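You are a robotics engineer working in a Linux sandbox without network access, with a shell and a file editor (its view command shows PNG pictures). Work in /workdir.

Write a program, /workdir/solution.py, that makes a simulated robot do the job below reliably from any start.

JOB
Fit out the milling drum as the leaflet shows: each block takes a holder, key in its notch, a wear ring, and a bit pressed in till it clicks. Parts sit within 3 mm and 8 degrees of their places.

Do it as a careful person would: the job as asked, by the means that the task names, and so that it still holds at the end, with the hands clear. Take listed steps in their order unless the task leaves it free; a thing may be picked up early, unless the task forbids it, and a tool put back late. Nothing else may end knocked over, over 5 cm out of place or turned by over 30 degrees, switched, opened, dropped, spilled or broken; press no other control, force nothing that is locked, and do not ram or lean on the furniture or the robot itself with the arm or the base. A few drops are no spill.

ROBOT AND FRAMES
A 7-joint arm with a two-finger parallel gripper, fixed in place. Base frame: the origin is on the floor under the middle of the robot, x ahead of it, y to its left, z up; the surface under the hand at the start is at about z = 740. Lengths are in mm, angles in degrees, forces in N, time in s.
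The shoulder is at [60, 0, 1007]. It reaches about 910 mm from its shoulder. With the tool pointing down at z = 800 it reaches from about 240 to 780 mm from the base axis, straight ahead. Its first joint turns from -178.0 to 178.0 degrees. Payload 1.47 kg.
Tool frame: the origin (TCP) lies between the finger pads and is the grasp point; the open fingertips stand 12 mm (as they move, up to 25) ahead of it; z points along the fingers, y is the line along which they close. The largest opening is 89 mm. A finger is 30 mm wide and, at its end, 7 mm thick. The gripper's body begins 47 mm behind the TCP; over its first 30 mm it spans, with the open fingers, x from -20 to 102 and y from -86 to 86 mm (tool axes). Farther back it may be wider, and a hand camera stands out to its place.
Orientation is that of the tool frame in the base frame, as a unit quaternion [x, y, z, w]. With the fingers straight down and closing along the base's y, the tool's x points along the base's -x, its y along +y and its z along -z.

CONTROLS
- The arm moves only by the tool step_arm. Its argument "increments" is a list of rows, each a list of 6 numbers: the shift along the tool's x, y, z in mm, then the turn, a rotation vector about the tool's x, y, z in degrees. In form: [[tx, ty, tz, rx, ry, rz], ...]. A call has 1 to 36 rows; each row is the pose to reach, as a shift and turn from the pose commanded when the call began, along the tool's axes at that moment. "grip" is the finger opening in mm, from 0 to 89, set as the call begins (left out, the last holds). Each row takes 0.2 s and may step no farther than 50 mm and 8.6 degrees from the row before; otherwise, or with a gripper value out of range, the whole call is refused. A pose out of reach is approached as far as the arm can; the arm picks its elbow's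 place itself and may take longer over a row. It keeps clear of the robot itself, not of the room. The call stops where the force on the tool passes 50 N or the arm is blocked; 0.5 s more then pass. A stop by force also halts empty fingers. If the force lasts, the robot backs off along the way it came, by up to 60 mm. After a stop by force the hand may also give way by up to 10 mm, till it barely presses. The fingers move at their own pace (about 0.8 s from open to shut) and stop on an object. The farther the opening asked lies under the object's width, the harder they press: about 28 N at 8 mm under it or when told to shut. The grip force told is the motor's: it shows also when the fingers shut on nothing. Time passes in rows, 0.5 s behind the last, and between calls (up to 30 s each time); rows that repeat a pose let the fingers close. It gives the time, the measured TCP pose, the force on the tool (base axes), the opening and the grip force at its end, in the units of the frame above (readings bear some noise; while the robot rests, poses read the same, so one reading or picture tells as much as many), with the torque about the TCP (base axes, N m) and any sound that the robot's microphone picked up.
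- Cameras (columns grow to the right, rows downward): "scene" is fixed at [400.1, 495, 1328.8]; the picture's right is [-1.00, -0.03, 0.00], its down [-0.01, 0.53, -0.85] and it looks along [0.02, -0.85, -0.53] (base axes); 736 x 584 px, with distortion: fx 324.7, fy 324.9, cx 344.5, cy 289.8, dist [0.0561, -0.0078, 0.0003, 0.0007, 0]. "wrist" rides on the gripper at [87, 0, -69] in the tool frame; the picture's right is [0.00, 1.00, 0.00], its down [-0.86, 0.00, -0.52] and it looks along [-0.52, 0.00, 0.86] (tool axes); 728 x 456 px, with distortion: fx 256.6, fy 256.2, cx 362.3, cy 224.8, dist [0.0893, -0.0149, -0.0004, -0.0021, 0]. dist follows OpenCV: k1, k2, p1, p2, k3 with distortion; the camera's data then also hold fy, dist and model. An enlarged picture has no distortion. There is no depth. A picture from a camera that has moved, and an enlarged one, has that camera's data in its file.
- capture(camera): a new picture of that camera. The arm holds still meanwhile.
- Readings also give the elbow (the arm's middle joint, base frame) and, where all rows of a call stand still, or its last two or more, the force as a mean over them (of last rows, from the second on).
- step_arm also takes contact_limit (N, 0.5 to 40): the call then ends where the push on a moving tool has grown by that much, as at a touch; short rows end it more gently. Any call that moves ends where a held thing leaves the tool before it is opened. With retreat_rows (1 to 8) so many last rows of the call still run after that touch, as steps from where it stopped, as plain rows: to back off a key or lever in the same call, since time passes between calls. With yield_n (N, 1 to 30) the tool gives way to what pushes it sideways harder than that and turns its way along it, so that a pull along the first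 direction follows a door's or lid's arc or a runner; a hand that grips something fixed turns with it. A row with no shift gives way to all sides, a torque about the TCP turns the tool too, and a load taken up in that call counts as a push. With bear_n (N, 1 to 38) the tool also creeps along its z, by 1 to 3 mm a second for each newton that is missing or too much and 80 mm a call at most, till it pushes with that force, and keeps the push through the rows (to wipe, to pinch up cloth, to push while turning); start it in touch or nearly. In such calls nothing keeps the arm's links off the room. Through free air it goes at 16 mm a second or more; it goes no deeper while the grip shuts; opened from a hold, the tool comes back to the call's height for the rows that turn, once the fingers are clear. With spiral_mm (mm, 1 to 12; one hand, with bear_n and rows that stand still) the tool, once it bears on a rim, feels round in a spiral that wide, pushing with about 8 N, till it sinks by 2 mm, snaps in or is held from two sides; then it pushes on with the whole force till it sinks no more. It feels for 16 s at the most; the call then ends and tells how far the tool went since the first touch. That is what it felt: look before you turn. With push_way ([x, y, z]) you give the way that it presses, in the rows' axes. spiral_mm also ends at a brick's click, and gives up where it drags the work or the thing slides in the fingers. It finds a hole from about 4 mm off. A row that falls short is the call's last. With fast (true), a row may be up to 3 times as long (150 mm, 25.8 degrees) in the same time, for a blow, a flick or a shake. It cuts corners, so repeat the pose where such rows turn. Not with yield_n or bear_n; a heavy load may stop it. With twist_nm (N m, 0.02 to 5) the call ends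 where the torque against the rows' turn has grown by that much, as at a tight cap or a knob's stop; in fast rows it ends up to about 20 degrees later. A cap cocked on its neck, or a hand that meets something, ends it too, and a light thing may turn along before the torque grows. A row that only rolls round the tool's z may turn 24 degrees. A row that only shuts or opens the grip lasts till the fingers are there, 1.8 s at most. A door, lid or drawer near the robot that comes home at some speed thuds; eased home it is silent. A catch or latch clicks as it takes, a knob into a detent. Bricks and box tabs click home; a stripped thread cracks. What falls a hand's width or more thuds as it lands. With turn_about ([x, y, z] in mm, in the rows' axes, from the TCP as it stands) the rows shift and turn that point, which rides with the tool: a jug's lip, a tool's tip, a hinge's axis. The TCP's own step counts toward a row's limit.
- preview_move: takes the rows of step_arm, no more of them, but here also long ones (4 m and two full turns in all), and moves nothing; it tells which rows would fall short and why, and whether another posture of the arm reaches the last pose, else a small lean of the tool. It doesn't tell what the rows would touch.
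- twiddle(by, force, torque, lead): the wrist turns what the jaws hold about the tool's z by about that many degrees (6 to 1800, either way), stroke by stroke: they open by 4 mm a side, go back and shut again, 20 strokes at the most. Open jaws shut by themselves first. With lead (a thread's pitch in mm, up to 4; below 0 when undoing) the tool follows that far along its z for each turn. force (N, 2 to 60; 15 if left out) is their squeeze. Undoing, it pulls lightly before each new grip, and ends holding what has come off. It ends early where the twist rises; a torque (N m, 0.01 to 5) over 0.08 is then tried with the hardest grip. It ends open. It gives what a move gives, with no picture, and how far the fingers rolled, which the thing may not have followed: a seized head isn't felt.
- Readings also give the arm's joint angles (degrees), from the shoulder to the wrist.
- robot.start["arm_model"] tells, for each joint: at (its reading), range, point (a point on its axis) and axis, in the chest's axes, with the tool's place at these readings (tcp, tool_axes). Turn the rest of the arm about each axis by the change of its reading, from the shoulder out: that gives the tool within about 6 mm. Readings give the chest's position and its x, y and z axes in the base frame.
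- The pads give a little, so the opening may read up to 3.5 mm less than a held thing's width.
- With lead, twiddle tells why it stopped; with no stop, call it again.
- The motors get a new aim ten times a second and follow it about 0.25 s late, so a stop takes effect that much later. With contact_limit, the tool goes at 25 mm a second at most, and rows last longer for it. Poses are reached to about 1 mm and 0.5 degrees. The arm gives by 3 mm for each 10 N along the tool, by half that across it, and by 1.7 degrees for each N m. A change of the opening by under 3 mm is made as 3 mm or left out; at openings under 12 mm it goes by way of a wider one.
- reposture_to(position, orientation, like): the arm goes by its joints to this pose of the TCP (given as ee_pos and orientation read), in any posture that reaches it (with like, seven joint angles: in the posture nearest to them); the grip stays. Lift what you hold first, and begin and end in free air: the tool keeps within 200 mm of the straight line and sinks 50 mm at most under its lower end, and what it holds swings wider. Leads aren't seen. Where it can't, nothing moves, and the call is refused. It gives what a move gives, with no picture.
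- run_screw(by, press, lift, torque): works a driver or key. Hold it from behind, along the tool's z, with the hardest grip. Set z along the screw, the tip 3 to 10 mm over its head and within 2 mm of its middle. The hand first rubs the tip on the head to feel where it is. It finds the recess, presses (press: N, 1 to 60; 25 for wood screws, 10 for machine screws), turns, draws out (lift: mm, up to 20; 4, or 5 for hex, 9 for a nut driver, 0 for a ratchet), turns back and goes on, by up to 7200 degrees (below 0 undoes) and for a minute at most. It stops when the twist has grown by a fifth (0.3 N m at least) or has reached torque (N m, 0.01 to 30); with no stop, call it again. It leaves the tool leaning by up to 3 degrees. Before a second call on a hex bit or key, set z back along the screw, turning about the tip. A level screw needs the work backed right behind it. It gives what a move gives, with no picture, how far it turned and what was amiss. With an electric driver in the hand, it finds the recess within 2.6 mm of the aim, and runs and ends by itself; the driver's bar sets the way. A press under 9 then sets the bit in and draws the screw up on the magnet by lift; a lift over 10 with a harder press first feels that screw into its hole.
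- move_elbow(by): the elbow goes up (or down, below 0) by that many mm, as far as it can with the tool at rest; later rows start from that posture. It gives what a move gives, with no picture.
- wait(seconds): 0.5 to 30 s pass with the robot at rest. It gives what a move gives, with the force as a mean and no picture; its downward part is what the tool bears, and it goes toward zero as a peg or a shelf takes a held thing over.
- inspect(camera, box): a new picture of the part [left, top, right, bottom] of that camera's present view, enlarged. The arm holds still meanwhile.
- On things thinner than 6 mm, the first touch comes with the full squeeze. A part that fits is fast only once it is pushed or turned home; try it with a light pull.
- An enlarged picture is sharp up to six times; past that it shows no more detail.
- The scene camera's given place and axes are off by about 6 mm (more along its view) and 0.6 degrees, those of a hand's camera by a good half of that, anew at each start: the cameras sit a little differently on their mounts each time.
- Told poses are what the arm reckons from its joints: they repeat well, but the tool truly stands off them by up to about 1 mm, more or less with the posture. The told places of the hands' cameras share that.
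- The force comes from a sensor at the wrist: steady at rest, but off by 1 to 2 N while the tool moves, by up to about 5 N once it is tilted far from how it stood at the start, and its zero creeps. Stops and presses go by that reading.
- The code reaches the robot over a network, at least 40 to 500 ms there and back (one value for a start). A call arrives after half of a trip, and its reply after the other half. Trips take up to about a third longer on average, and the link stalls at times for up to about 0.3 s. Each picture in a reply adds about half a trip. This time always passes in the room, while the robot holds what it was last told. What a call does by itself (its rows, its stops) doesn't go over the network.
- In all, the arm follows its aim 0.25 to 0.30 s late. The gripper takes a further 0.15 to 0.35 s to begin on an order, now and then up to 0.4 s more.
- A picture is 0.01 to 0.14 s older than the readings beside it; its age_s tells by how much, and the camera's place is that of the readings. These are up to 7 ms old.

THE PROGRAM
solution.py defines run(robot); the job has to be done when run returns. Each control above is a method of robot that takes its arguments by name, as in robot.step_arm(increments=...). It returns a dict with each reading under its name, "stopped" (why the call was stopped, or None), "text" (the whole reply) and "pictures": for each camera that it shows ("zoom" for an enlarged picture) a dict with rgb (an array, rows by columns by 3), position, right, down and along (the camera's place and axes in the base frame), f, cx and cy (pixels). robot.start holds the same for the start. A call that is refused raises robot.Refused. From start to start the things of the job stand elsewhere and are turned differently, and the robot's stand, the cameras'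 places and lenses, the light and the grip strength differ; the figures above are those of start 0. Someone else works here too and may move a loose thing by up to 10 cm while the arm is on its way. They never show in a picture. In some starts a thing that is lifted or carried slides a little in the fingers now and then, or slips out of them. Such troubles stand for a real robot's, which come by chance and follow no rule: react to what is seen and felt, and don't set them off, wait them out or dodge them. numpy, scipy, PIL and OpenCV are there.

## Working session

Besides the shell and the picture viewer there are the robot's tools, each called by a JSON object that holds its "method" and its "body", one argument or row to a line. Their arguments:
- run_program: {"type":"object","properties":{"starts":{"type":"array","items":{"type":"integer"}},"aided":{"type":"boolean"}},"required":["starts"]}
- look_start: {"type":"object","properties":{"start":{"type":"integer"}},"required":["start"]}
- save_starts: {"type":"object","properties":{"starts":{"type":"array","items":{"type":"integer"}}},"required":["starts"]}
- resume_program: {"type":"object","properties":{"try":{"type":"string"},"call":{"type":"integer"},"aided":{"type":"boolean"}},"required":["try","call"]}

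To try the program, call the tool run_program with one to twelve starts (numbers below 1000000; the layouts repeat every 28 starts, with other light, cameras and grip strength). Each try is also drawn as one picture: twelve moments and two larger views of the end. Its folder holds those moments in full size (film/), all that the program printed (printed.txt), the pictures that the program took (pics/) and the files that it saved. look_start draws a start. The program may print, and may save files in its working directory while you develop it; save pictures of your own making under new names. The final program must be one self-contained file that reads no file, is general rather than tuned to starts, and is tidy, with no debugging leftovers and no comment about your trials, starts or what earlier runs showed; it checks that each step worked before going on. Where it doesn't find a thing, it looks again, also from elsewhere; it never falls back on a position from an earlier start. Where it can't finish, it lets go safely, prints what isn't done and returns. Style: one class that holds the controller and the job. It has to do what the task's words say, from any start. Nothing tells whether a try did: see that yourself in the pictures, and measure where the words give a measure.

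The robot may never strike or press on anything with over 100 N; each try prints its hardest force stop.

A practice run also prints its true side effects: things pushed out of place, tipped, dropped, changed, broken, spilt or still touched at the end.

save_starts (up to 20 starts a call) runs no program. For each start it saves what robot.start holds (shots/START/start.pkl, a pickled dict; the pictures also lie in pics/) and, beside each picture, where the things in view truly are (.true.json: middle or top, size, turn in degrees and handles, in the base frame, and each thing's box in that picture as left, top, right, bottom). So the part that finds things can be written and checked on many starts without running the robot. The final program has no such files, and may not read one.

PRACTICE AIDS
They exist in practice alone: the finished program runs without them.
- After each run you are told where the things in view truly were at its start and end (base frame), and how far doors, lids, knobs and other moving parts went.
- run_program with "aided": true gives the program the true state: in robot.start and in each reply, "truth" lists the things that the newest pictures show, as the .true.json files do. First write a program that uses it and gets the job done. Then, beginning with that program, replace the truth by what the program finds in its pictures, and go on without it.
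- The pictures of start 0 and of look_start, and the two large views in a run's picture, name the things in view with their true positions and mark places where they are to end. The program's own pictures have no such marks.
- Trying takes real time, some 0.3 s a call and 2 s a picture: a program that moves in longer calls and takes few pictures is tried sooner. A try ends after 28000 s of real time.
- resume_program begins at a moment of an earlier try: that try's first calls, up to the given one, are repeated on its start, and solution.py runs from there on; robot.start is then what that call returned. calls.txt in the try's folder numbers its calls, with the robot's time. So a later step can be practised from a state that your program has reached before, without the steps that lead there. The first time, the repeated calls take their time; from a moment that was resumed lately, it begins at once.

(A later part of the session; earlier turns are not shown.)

{"method": "run_program", "body": {
  "starts": [135,136,137,138,139,140,141,142,143,144,145,146]
}}

```text
start 135: the program ran to its end; ended at 858 s after 519 calls; force stops 0; side effects: none; picture: runs/044_start135/film.png
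truly, at the start (base frame, mm): bit holder middle [474.0, 318.0, 781.0], turned -81.0 degrees; wear ring middle [486.0, -345.0, 745.0], turned -145.0 degrees; bit holder middle [409.0, 237.0, 781.0], turned 142.0 degrees; wear ring middle [432.0, 8.0, 745.0], turned 162.0 degrees; bit holder middle [421.0, 118.0, 781.0], turned -167.0 degrees; wear ring middle [428.0, -87.0, 745.0], turned 155.0 degrees; bit holder middle [431.0, 509.0, 781.0], turned -79.0 degrees; wear ring middle [771.0, -278.0, 745.0], turned 57.0 degrees; cutter bit middle [546.0, -149.0, 759.0], turned -172.0 degrees; cutter bit middle [644.0, -292.0, 759.0], turned -51.0 degrees; cutter bit middle [577.0, -276.0, 759.0], turned -56.0 degrees; cutter bit middle [419.0, -230.0, 759.0], turned 140.0 degrees; bit block middle [634.0, -180.0, 760.0], turned -92.0 degrees
truly, at the end (base frame, mm): bit holder middle [579.0, 140.0, 874.0], turned -90.0 degrees; wear ring middle [522.0, 220.0, 914.0], turned -8.0 degrees; bit holder middle [616.0, 60.0, 865.0], turned -90.0 degrees; wear ring middle [641.0, -20.0, 892.0], turned 161.0 degrees; bit holder middle [651.0, -20.0, 853.0], turned -90.0 degrees; wear ring middle [602.0, 60.0, 903.0], turned -97.0 degrees; bit holder middle [543.0, 220.0, 879.0], turned -89.0 degrees; wear ring middle [562.0, 140.0, 911.0], turned -167.0 degrees; cutter bit middle [517.0, 220.0, 922.0], turned 16.0 degrees; cutter bit middle [558.0, 140.0, 920.0], turned 26.0 degrees; cutter bit middle [599.0, 60.0, 913.0], turned -84.0 degrees; cutter bit middle [640.0, -20.0, 902.0], turned -92.0 degrees; leaflet middle [855.0, 55.0, 873.0], turned -97.0 degrees; bit block middle [634.0, -180.0, 760.0], turned -92.0 degrees
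The drum is fitted out.

start 136: the program ran to its end; ended at 920 s after 498 calls; force stops 0; side effects: none; picture: runs/044_start136/film.png
truly, at the start (base frame, mm): bit holder middle [71.0, 429.0, 781.0], turned 167.0 degrees; wear ring middle [290.0, 237.0, 745.0], turned 11.0 degrees; bit holder middle [168.0, 629.0, 781.0], turned 139.0 degrees; wear ring middle [634.0, 178.0, 745.0], turned -120.0 degrees; bit holder middle [194.0, 340.0, 781.0], turned -152.0 degrees; wear ring middle [510.0, 12.0, 745.0], turned -176.0 degrees; bit holder middle [158.0, 753.0, 781.0], turned 114.0 degrees; wear ring middle [470.0, 162.0, 745.0], turned -150.0 degrees; cutter bit middle [697.0, 206.0, 759.0], turned -113.0 degrees; cutter bit middle [467.0, 163.0, 764.0], turned -107.0 degrees; cutter bit middle [572.0, 152.0, 759.0], turned -86.0 degrees; cutter bit middle [626.0, 373.0, 759.0], turned -26.0 degrees; bit block middle [559.0, 260.0, 760.0], turned -59.0 degrees
truly, at the end (base frame, mm): bit holder middle [275.0, 473.0, 874.0], turned -45.0 degrees; wear ring middle [432.0, 404.0, 892.0], turned 129.0 degrees; bit holder middle [357.0, 442.0, 865.0], turned -44.0 degrees; wear ring middle [348.0, 433.0, 904.0], turned -153.0 degrees; bit holder middle [439.0, 411.0, 853.0], turned -46.0 degrees; wear ring middle [263.0, 461.0, 911.0], turned -68.0 degrees; bit holder middle [193.0, 504.0, 879.0], turned -45.0 degrees; wear ring middle [177.0, 489.0, 914.0], turned 152.0 degrees; cutter bit middle [431.0, 403.0, 902.0], turned -32.0 degrees; cutter bit middle [346.0, 431.0, 913.0], turned 67.0 degrees; cutter bit middle [173.0, 485.0, 922.0], turned 34.0 degrees; cutter bit middle [260.0, 458.0, 919.0], turned 37.0 degrees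; bit block middle [559.0, 260.0, 760.0], turned -59.0 degrees; leaflet middle [487.0, 658.0, 873.0], turned -59.0 degrees
The drum is fitted out.

start 137: the program ran to its end; ended at 1204 s after 711 calls; force stops 0; side effects: none; picture: runs/044_start137/film.png
truly, at the start (base frame, mm): bit holder middle [393.0, 208.0, 781.0], turned 27.0 degrees; wear ring middle [359.0, -375.0, 745.0], turned -72.0 degrees; bit holder middle [534.0, 321.0, 781.0], turned 139.0 degrees; wear ring middle [476.0, -234.0, 745.0], turned 115.0 degrees; bit holder middle [617.0, 484.0, 781.0], turned 58.0 degrees; wear ring middle [523.0, -403.0, 745.0], turned -55.0 degrees; bit holder middle [373.0, 464.0, 781.0], turned -33.0 degrees; wear ring middle [385.0, -245.0, 745.0], turned -149.0 degrees; cutter bit middle [344.0, -99.0, 759.0], turned 44.0 degrees; cutter bit middle [725.0, -312.0, 759.0], turned -164.0 degrees; cutter bit middle [645.0, -191.0, 759.0], turned 17.0 degrees; cutter bit middle [463.0, -295.0, 759.0], turned -74.0 degrees; bit block middle [590.0, -285.0, 760.0], turned -90.0 degrees
truly, at the end (base frame, mm): bit holder middle [529.0, 90.0, 874.0], turned -90.0 degrees; wear ring middle [512.0, 90.0, 911.0], turned 21.0 degrees; bit holder middle [601.0, -70.0, 853.0], turned -89.0 degrees; wear ring middle [591.0, -70.0, 892.0], turned -169.0 degrees; bit holder middle [493.0, 170.0, 879.0], turned -90.0 degrees; wear ring middle [472.0, 170.0, 914.0], turned 105.0 degrees; bit holder middle [566.0, 10.0, 865.0], turned -89.0 degrees; wear ring middle [552.0, 10.0, 904.0], turned -60.0 degrees; cutter bit middle [508.0, 90.0, 920.0], turned 25.0 degrees; cutter bit middle [589.0, -71.0, 903.0], turned -97.0 degrees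; cutter bit middle [467.0, 170.0, 922.0], turned 5.0 degrees; cutter bit middle [549.0, 10.0, 913.0], turned 31.0 degrees; leaflet middle [870.0, 150.0, 873.0], turned -88.0 degrees; bit block middle [590.0, -285.0, 760.0], turned -90.0 degrees
Setback: the holder isn't where it was.
Setback: the holder slipped out of the fingers.
Setback: the holder slipped out of the fingers.
Setback: the holder's key doesn't show.
Setback: the holder isn't where it was.
Setback: the bit isn't where it was.
The drum is fitted out.

start 138: the program ran to its end; ended at 929 s after 535 calls; force stops 1, the hardest at 50 N; side effects: none; picture: runs/044_start138/film.png
truly, at the start (base frame, mm): bit holder middle [145.0, 638.0, 781.0], turned -109.0 degrees; wear ring middle [663.0, 54.0, 745.0], turned -36.0 degrees; bit holder middle [257.0, 425.0, 781.0], turned 149.0 degrees; wear ring middle [492.0, 163.0, 745.0], turned 8.0 degrees; bit holder middle [136.0, 476.0, 781.0], turned 118.0 degrees; wear ring middle [836.0, 20.0, 745.0], turned 75.0 degrees; bit holder middle [81.0, 554.0, 781.0], turned -123.0 degrees; wear ring middle [636.0, 174.0, 745.0], turned -7.0 degrees; cutter bit middle [738.0, -10.0, 759.0], turned 100.0 degrees; cutter bit middle [684.0, 190.0, 759.0], turned -44.0 degrees; cutter bit middle [572.0, -18.0, 759.0], turned 168.0 degrees; cutter bit middle [654.0, 414.0, 759.0], turned -78.0 degrees
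truly, at the end (base frame, mm): bit holder middle [452.0, 367.0, 874.0], turned -45.0 degrees; wear ring middle [525.0, 327.0, 903.0], turned -23.0 degrees; bit holder middle [615.0, 305.0, 853.0], turned -45.0 degrees; wear ring middle [609.0, 299.0, 892.0], turned -81.0 degrees; bit holder middle [534.0, 336.0, 865.0], turned -46.0 degrees; wear ring middle [440.0, 355.0, 911.0], turned -100.0 degrees; bit holder middle [369.0, 398.0, 879.0], turned -44.0 degrees; wear ring middle [354.0, 383.0, 914.0], turned 103.0 degrees; cutter bit middle [607.0, 297.0, 902.0], turned -58.0 degrees; cutter bit middle [523.0, 325.0, 913.0], turned 98.0 degrees; cutter bit middle [437.0, 352.0, 920.0], turned 88.0 degrees; cutter bit middle [351.0, 379.0, 922.0], turned 111.0 degrees; bit block middle [760.0, 145.0, 760.0], turned -45.0 degrees; leaflet middle [711.0, 612.0, 873.0], turned -52.0 degrees
The drum is fitted out.

start 139: the program ran to its end; ended at 1193 s after 641 calls; force stops 0; side effects: none; picture: runs/044_start139/film.png
truly, at the start (base frame, mm): bit holder middle [411.0, 372.0, 766.0], turned 46.0 degrees; wear ring middle [366.0, -101.0, 745.0], turned -12.0 degrees; bit holder middle [294.0, 347.0, 781.0], turned -59.0 degrees; wear ring middle [614.0, -17.0, 745.0], turned 117.0 degrees; bit holder middle [276.0, 486.0, 781.0], turned -86.0 degrees; wear ring middle [315.0, 26.0, 745.0], turned -148.0 degrees; bit holder middle [300.0, 165.0, 781.0], turned -126.0 degrees; wear ring middle [636.0, -152.0, 745.0], turned 86.0 degrees; cutter bit middle [258.0, -127.0, 759.0], turned -70.0 degrees; cutter bit middle [310.0, 73.0, 759.0], turned 93.0 degrees; cutter bit middle [238.0, -296.0, 759.0], turned -139.0 degrees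; cutter bit middle [372.0, -313.0, 759.0], turned -135.0 degrees; leaflet middle [747.0, 267.0, 873.0], turned -103.0 degrees; bit block middle [490.0, -185.0, 760.0], turned -90.0 degrees
truly, at the end (base frame, mm): bit holder middle [393.0, 270.0, 879.0], turned -90.0 degrees; wear ring middle [452.0, 110.0, 903.0], turned 53.0 degrees; bit holder middle [500.0, 30.0, 852.0], turned -90.0 degrees; wear ring middle [491.0, 30.0, 892.0], turned 159.0 degrees; bit holder middle [466.0, 110.0, 865.0], turned -90.0 degrees; wear ring middle [372.0, 270.0, 914.0], turned 53.0 degrees; bit holder middle [430.0, 190.0, 874.0], turned -91.0 degrees; wear ring middle [412.0, 190.0, 911.0], turned 84.0 degrees; cutter bit middle [367.0, 270.0, 922.0], turned -3.0 degrees; cutter bit middle [489.0, 30.0, 901.0], turned -67.0 degrees; cutter bit middle [408.0, 190.0, 919.0], turned 21.0 degrees; cutter bit middle [449.0, 110.0, 913.0], turned 21.0 degrees; leaflet middle [747.0, 267.0, 873.0], turned -103.0 degrees; bit block middle [490.0, -185.0, 760.0], turned -90.0 degrees
Setback: the holder slid too far in the fingers.
Setback: the holder isn't where it was.
The drum is fitted out.

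start 140: the program ran to its end; ended at 1209 s after 680 calls; force stops 0; side effects: none; picture: runs/044_start140/film.png
truly, at the start (base frame, mm): bit holder middle [722.0, 43.0, 781.0], turned 58.0 degrees; wear ring middle [191.0, -320.0, 745.0], turned -93.0 degrees; bit holder middle [710.0, -109.0, 781.0], turned 135.0 degrees; wear ring middle [218.0, -240.0, 745.0], turned 156.0 degrees; bit holder middle [587.0, -277.0, 781.0], turned 86.0 degrees; wear ring middle [104.0, -356.0, 745.0], turned 86.0 degrees; bit holder middle [523.0, -105.0, 791.0], turned 154.0 degrees; wear ring middle [27.0, -432.0, 745.0], turned 142.0 degrees; cutter bit middle [287.0, -175.0, 759.0], turned -174.0 degrees; cutter bit middle [273.0, -529.0, 759.0], turned 49.0 degrees; cutter bit middle [95.0, -616.0, 759.0], turned 126.0 degrees; cutter bit middle [292.0, -750.0, 759.0], turned 178.0 degrees; holder block middle [623.0, 2.0, 758.0], turned -128.0 degrees
truly, at the end (base frame, mm): bit holder middle [438.0, -240.0, 874.0], turned -135.0 degrees; wear ring middle [369.0, -398.0, 892.0], turned -82.0 degrees; bit holder middle [407.0, -322.0, 865.0], turned -135.0 degrees; wear ring middle [453.0, -142.0, 914.0], turned -89.0 degrees; bit holder middle [468.0, -157.0, 879.0], turned -135.0 degrees; wear ring middle [398.0, -313.0, 903.0], turned 114.0 degrees; bit holder middle [375.0, -403.0, 852.0], turned -134.0 degrees; wear ring middle [426.0, -228.0, 911.0], turned 176.0 degrees; cutter bit middle [423.0, -225.0, 920.0], turned -3.0 degrees; cutter bit middle [395.0, -311.0, 913.0], turned 148.0 degrees; cutter bit middle [367.0, -395.0, 901.0], turned -130.0 degrees; cutter bit middle [449.0, -138.0, 922.0], turned -40.0 degrees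; leaflet middle [628.0, -496.0, 873.0], turned -134.0 degrees
Setback: the holder isn't where it was.
Setback: the holder wouldn't go into its seat.
The drum is fitted out.

start 141: the program ran to its end; ended at 968 s after 564 calls; force stops 0; side effects: none; picture: runs/044_start141/film.png
truly, at the start (base frame, mm): bit holder middle [273.0, 662.0, 781.0], turned 107.0 degrees; wear ring middle [425.0, 114.0, 745.0], turned -51.0 degrees; bit holder middle [94.0, 672.0, 781.0], turned 69.0 degrees; wear ring middle [669.0, 434.0, 745.0], turned -15.0 degrees; bit holder middle [158.0, 379.0, 781.0], turned 10.0 degrees; wear ring middle [541.0, 101.0, 745.0], turned -40.0 degrees; bit holder middle [340.0, 592.0, 781.0], turned 72.0 degrees; wear ring middle [236.0, 334.0, 745.0], turned -151.0 degrees; cutter bit middle [725.0, 222.0, 759.0], turned -14.0 degrees; cutter bit middle [424.0, 54.0, 759.0], turned 93.0 degrees; cutter bit middle [612.0, 473.0, 759.0], turned 88.0 degrees; cutter bit middle [521.0, 478.0, 759.0], turned -61.0 degrees
truly, at the end (base frame, mm): bit holder middle [311.0, 438.0, 874.0], turned -45.0 degrees; wear ring middle [213.0, 454.0, 914.0], turned -38.0 degrees; bit holder middle [228.0, 469.0, 879.0], turned -45.0 degrees; wear ring middle [468.0, 369.0, 892.0], turned 91.0 degrees; bit holder middle [393.0, 407.0, 865.0], turned -45.0 degrees; wear ring middle [298.0, 426.0, 911.0], turned -162.0 degrees; bit holder middle [474.0, 375.0, 852.0], turned -45.0 degrees; wear ring middle [383.0, 398.0, 904.0], turned 12.0 degrees; cutter bit middle [381.0, 395.0, 912.0], turned 62.0 degrees; cutter bit middle [466.0, 367.0, 901.0], turned -31.0 degrees; cutter bit middle [296.0, 423.0, 920.0],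 turned 60.0 degrees; cutter bit middle [210.0, 450.0, 922.0], turned 48.0 degrees; bit block middle [625.0, 281.0, 760.0], turned -35.0 degrees
The drum is fitted out.

start 142: the program ran to its end; ended at 1157 s after 510 calls; force stops 0; side effects: none; picture: runs/044_start142/film.png
truly, at the start (base frame, mm): bit holder middle [619.0, 245.0, 781.0], turned 63.0 degrees; wear ring middle [380.0, -282.0, 745.0], turned -23.0 degrees; bit holder middle [585.0, 365.0, 781.0], turned 78.0 degrees; wear ring middle [458.0, -327.0, 745.0], turned -67.0 degrees; bit holder middle [322.0, 261.0, 781.0], turned -171.0 degrees; wear ring middle [332.0, -10.0, 745.0], turned 91.0 degrees; bit holder middle [599.0, 464.0, 781.0], turned -132.0 degrees; wear ring middle [554.0, -166.0, 745.0], turned 31.0 degrees; cutter bit middle [364.0, -161.0, 759.0], turned 71.0 degrees; cutter bit middle [498.0, -193.0, 759.0], turned -103.0 degrees; cutter bit middle [668.0, -222.0, 759.0], turned 80.0 degrees; cutter bit middle [494.0, -263.0, 759.0], turned 107.0 degrees; holder block middle [460.0, 435.0, 758.0], turned -90.0 degrees
truly, at the end (base frame, mm): bit holder middle [551.0, -20.0, 853.0], turned -90.0 degrees; wear ring middle [502.0, 60.0, 903.0], turned 40.0 degrees; bit holder middle [479.0, 140.0, 874.0], turned -90.0 degrees; wear ring middle [462.0, 140.0, 911.0], turned 9.0 degrees; bit holder middle [516.0, 60.0, 865.0], turned -90.0 degrees; wear ring middle [422.0, 220.0, 914.0], turned 131.0 degrees; bit holder middle [443.0, 220.0, 879.0], turned -90.0 degrees; wear ring middle [541.0, -20.0, 892.0], turned 107.0 degrees; cutter bit middle [539.0, -20.0, 902.0], turned -69.0 degrees; cutter bit middle [499.0, 60.0, 913.0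], turned -54.0 degrees; cutter bit middle [458.0, 140.0, 919.0], turned 67.0 degrees; cutter bit middle [417.0, 220.0, 922.0], turned 67.0 degrees; leaflet middle [822.0, 200.0, 873.0], turned -87.0 degrees
The drum is fitted out.

start 143: the program ran to its end; ended at 1372 s after 668 calls; force stops 0; side effects: none; picture: runs/044_start143/film.png
truly, at the start (base frame, mm): bit holder middle [575.0, 299.0, 791.0], turned 19.0 degrees; wear ring middle [434.0, -197.0, 745.0], turned -173.0 degrees; bit holder middle [534.0, 549.0, 781.0], turned -178.0 degrees; wear ring middle [640.0, -381.0, 745.0], turned 93.0 degrees; bit holder middle [422.0, 239.0, 781.0], turned 74.0 degrees; wear ring middle [476.0, -356.0, 745.0], turned -74.0 degrees; bit holder middle [775.0, 419.0, 781.0], turned -19.0 degrees; wear ring middle [432.0, -38.0, 745.0], turned -69.0 degrees; cutter bit middle [598.0, -134.0, 759.0], turned -116.0 degrees; cutter bit middle [436.0, -195.0, 763.0], turned 103.0 degrees; cutter bit middle [505.0, -267.0, 759.0], turned -138.0 degrees; cutter bit middle [806.0, -170.0, 759.0], turned -43.0 degrees; bit block middle [640.0, -235.0, 760.0], turned -90.0 degrees
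truly, at the end (base frame, mm): bit holder middle [543.0, 220.0, 879.0], turned -90.0 degrees; wear ring middle [522.0, 220.0, 914.0], turned -57.0 degrees; bit holder middle [579.0, 140.0, 874.0], turned -91.0 degrees; wear ring middle [562.0, 140.0, 911.0], turned 52.0 degrees; bit holder middle [650.0, -20.0, 852.0], turned -90.0 degrees; wear ring middle [602.0, 60.0, 903.0], turned -84.0 degrees; bit holder middle [616.0, 60.0, 865.0], turned -90.0 degrees; wear ring middle [641.0, -20.0, 892.0], turned 156.0 degrees; cutter bit middle [558.0, 140.0, 920.0], turned -175.0 degrees; cutter bit middle [599.0, 60.0, 913.0], turned 119.0 degrees; cutter bit middle [639.0, -20.0, 902.0], turned -86.0 degrees; cutter bit middle [517.0, 220.0, 923.0], turned -30.0 degrees; leaflet middle [916.0, 90.0, 873.0], turned -83.0 degrees; bit block middle [640.0, -235.0, 760.0], turned -90.0 degrees
Setback: the holder's key doesn't show.
Setback: the holder slipped out of the fingers.
Setback: the bit slipped out of the fingers.
The drum is fitted out.

start 144: the program ran to its end; ended at 796 s after 493 calls; force stops 0; side effects: none; picture: runs/044_start144/film.png
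truly, at the start (base frame, mm): bit holder middle [425.0, 558.0, 781.0], turned -103.0 degrees; wear ring middle [403.0, -261.0, 745.0], turned -173.0 degrees; bit holder middle [326.0, 416.0, 781.0], turned -21.0 degrees; wear ring middle [663.0, -333.0, 745.0], turned 138.0 degrees; bit holder middle [352.0, 289.0, 781.0], turned 40.0 degrees; wear ring middle [420.0, -348.0, 745.0], turned 97.0 degrees; bit holder middle [590.0, 340.0, 781.0], turned 3.0 degrees; wear ring middle [316.0, -58.0, 745.0], turned -112.0 degrees; cutter bit middle [664.0, -156.0, 759.0], turned 112.0 degrees; cutter bit middle [361.0, -195.0, 759.0], turned -119.0 degrees; cutter bit middle [301.0, -318.0, 759.0], turned -16.0 degrees; cutter bit middle [274.0, -159.0, 759.0], turned 60.0 degrees; bit block middle [540.0, -235.0, 760.0], turned -90.0 degrees
truly, at the end (base frame, mm): bit holder middle [443.0, 220.0, 879.0], turned -90.0 degrees; wear ring middle [542.0, -20.0, 892.0], turned -8.0 degrees; bit holder middle [479.0, 140.0, 874.0], turned -91.0 degrees; wear ring middle [462.0, 140.0, 911.0], turned -29.0 degrees; bit holder middle [516.0, 60.0, 865.0], turned -90.0 degrees; wear ring middle [502.0, 60.0, 903.0], turned 69.0 degrees; bit holder middle [551.0, -20.0, 853.0], turned -90.0 degrees; wear ring middle [422.0, 220.0, 914.0], turned -26.0 degrees; cutter bit middle [540.0, -20.0, 902.0], turned -84.0 degrees; cutter bit middle [499.0, 60.0, 913.0], turned 19.0 degrees; cutter bit middle [458.0, 140.0, 920.0], turned -6.0 degrees; cutter bit middle [417.0, 220.0, 922.0], turned 41.0 degrees; leaflet middle [742.0, 168.0, 873.0], turned -89.0 degrees; bit block middle [540.0, -235.0, 760.0], turned -90.0 degrees
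Setback: the bit isn't where it was.
The drum is fitted out.

start 145: the program ran to its end; ended at 925 s after 523 calls; force stops 0; side effects: none; picture: runs/044_start145/film.png
truly, at the start (base frame, mm): bit holder middle [434.0, 547.0, 791.0], turned -93.0 degrees; wear ring middle [342.0, 109.0, 745.0], turned 5.0 degrees; bit holder middle [405.0, 797.0, 781.0], turned 45.0 degrees; wear ring middle [260.0, 52.0, 745.0], turned 72.0 degrees; bit holder middle [308.0, 458.0, 781.0], turned -98.0 degrees; wear ring middle [349.0, -52.0, 745.0], turned -59.0 degrees; bit holder middle [260.0, 668.0, 781.0], turned -105.0 degrees; wear ring middle [449.0, -60.0, 745.0], turned -48.0 degrees; cutter bit middle [291.0, -89.0, 759.0], turned 46.0 degrees; cutter bit middle [581.0, 154.0, 759.0], turned 86.0 degrees; cutter bit middle [229.0, -45.0, 759.0], turned 92.0 degrees; cutter bit middle [598.0, 223.0, 759.0], turned -8.0 degrees; bit block middle [505.0, 59.0, 760.0], turned -83.0 degrees
truly, at the end (base frame, mm): bit holder middle [466.0, 310.0, 865.0], turned -90.0 degrees; wear ring middle [412.0, 390.0, 911.0], turned 122.0 degrees; bit holder middle [393.0, 470.0, 879.0], turned -90.0 degrees; wear ring middle [372.0, 470.0, 914.0], turned 62.0 degrees; bit holder middle [501.0, 230.0, 852.0], turned -89.0 degrees; wear ring middle [452.0, 310.0, 903.0], turned -102.0 degrees; bit holder middle [430.0, 390.0, 874.0], turned -90.0 degrees; wear ring middle [491.0, 230.0, 892.0], turned 70.0 degrees; cutter bit middle [489.0, 230.0, 902.0], turned 42.0 degrees; cutter bit middle [449.0, 310.0, 912.0], turned -18.0 degrees; cutter bit middle [367.0, 470.0, 922.0], turned -30.0 degrees; cutter bit middle [408.0, 390.0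, 920.0], turned -15.0 degrees; bit block middle [505.0, 59.0, 760.0], turned -83.0 degrees; leaflet middle [777.0, 307.0, 873.0], turned -92.0 degrees
Setback: the holder slipped out of the fingers.
The drum is fitted out.

start 146: the program ran to its end; ended at 1477 s after 858 calls; force stops 0; side effects: none; picture: runs/044_start146/film.png
truly, at the start (base frame, mm): bit holder middle [53.0, 458.0, 781.0], turned -92.0 degrees; wear ring middle [646.0, 140.0, 745.0], turned 179.0 degrees; bit holder middle [166.0, 697.0, 781.0], turned -132.0 degrees; wear ring middle [406.0, 119.0, 745.0], turned 21.0 degrees; bit holder middle [89.0, 539.0, 781.0], turned 18.0 degrees; wear ring middle [547.0, 66.0, 745.0], turned 132.0 degrees; bit holder middle [-6.0, 787.0, 781.0], turned -27.0 degrees; wear ring middle [301.0, 289.0, 745.0], turned 31.0 degrees; cutter bit middle [585.0, 400.0, 759.0], turned 48.0 degrees; cutter bit middle [458.0, 268.0, 759.0], turned 34.0 degrees; cutter bit middle [642.0, 138.0, 763.0], turned -110.0 degrees; cutter bit middle [492.0, 455.0, 759.0], turned -38.0 degrees
truly, at the end (base frame, mm): bit holder middle [275.0, 473.0, 874.0], turned -45.0 degrees; wear ring middle [178.0, 489.0, 914.0], turned -90.0 degrees; bit holder middle [357.0, 442.0, 865.0], turned -45.0 degrees; wear ring middle [348.0, 433.0, 903.0], turned 21.0 degrees; bit holder middle [439.0, 411.0, 852.0], turned -46.0 degrees; wear ring middle [263.0, 461.0, 911.0], turned 145.0 degrees; bit holder middle [193.0, 504.0, 879.0], turned -45.0 degrees; wear ring middle [432.0, 404.0, 892.0], turned 151.0 degrees; cutter bit middle [431.0, 403.0, 901.0], turned -4.0 degrees; cutter bit middle [346.0, 431.0, 913.0], turned -13.0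 degrees; cutter bit middle [730.0, -89.0, 759.0], turned 150.0 degrees; cutter bit middle [260.0, 458.0, 919.0], turned -5.0 degrees
Setback: the holder slipped out of the fingers.
Setback: the bit isn't where it was.
Setback: the bit slipped out of the fingers.
Setback: had to look for a bit.
Setback: had to look for a bit.
Setback: had to look for a bit.
Setback: had to look for a bit.
Setback: had to look for a bit.
Setback: had to look for a bit.
Setback: had to look for a bit.
Setback: had to look for a bit.
Setback: had to look for a bit.
Not done: the bit of block 4.
```

View /workdir/runs/044_start146/film.png

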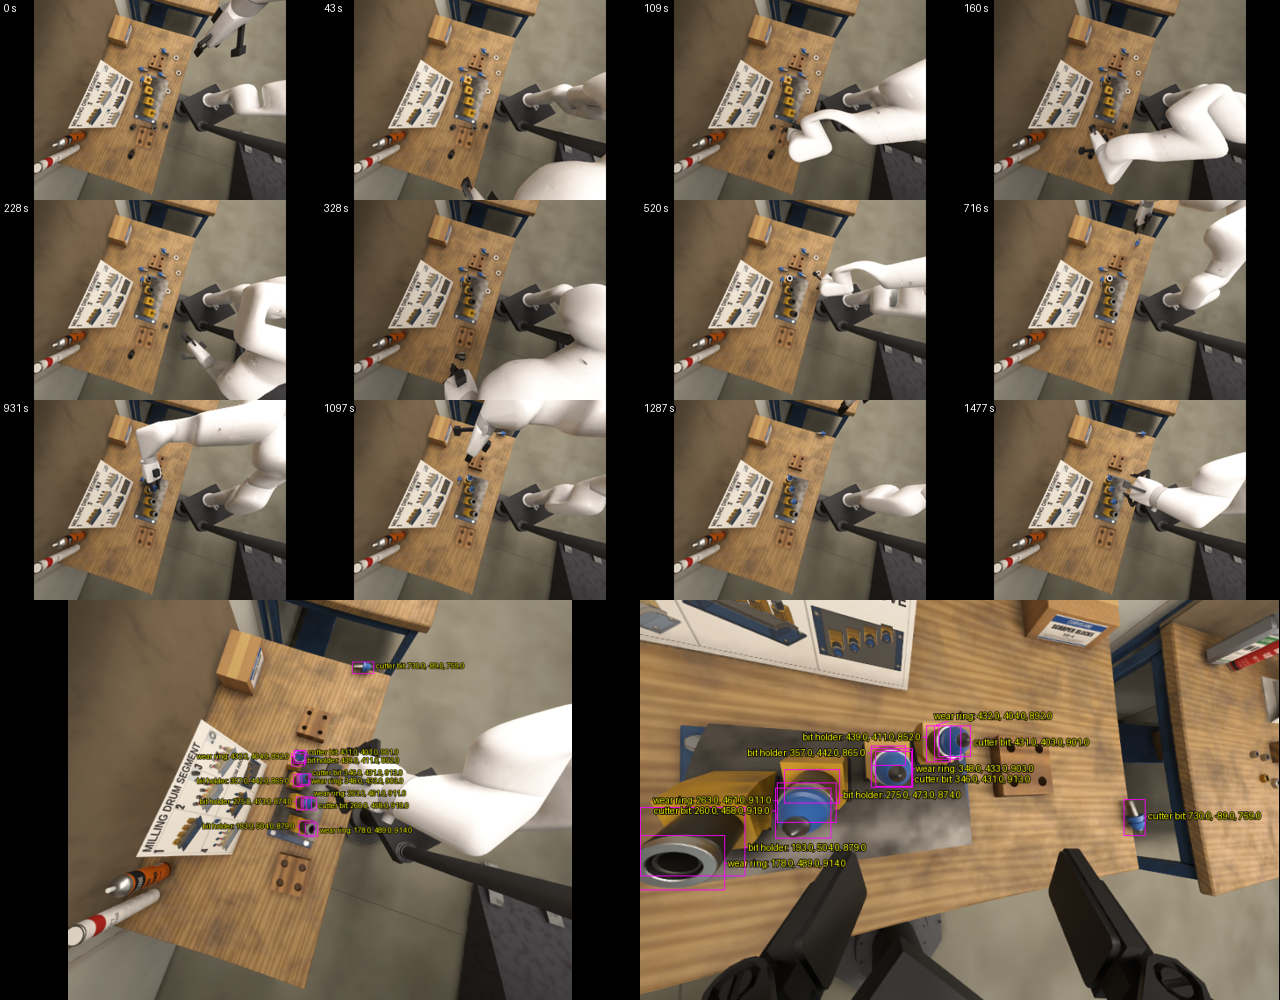

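```bash
cd /workdir; ls runs/044_start146 runs/044_start146/pics | head -60; ls runs/044_start146/pics | wc -l; grep -n -i "stop\|thud\|left" runs/044_start146/calls.txt | head -20; grep -n -i "stop" runs/044_start138/calls.txt | head; tail -5 runs/044_start146/calls.txt
```

```text
runs/044_start146:
calls.txt
film
film.png
pics
printed.txt
solution.py

runs/044_start146/pics:
000_scene.json
000_scene.png
000_wrist.json
000_wrist.png
005_zoom.json
005_zoom.png
008_zoom.json
008_zoom.png
010_zoom.json
010_zoom.png
013_zoom.json
013_zoom.png
015_zoom.json
015_zoom.png
020_zoom.json
020_zoom.png
023_zoom.json
023_zoom.png
025_zoom.json
025_zoom.png
027_zoom.json
027_zoom.png
030_zoom.json
030_zoom.png
032_zoom.json
032_zoom.png
034_zoom.json
034_zoom.png
037_zoom.json
037_zoom.png
039_zoom.json
039_zoom.png
041_zoom.json
041_zoom.png
046_zoom.json
046_zoom.png
052_zoom.json
052_zoom.png
057_zoom.json
057_zoom.png
060_zoom.json
060_zoom.png
065_zoom.json
065_zoom.png
074_zoom.json
074_zoom.png
076_zoom.json
076_zoom.png
082_zoom.json
082_zoom.png
087_zoom.json
490
847 1470.6 s reposture_to
848 1472.3 s reposture_to
849 1472.5 s inspect
850 1474.8 s step_arm
851 1476.9 s step_arm
```

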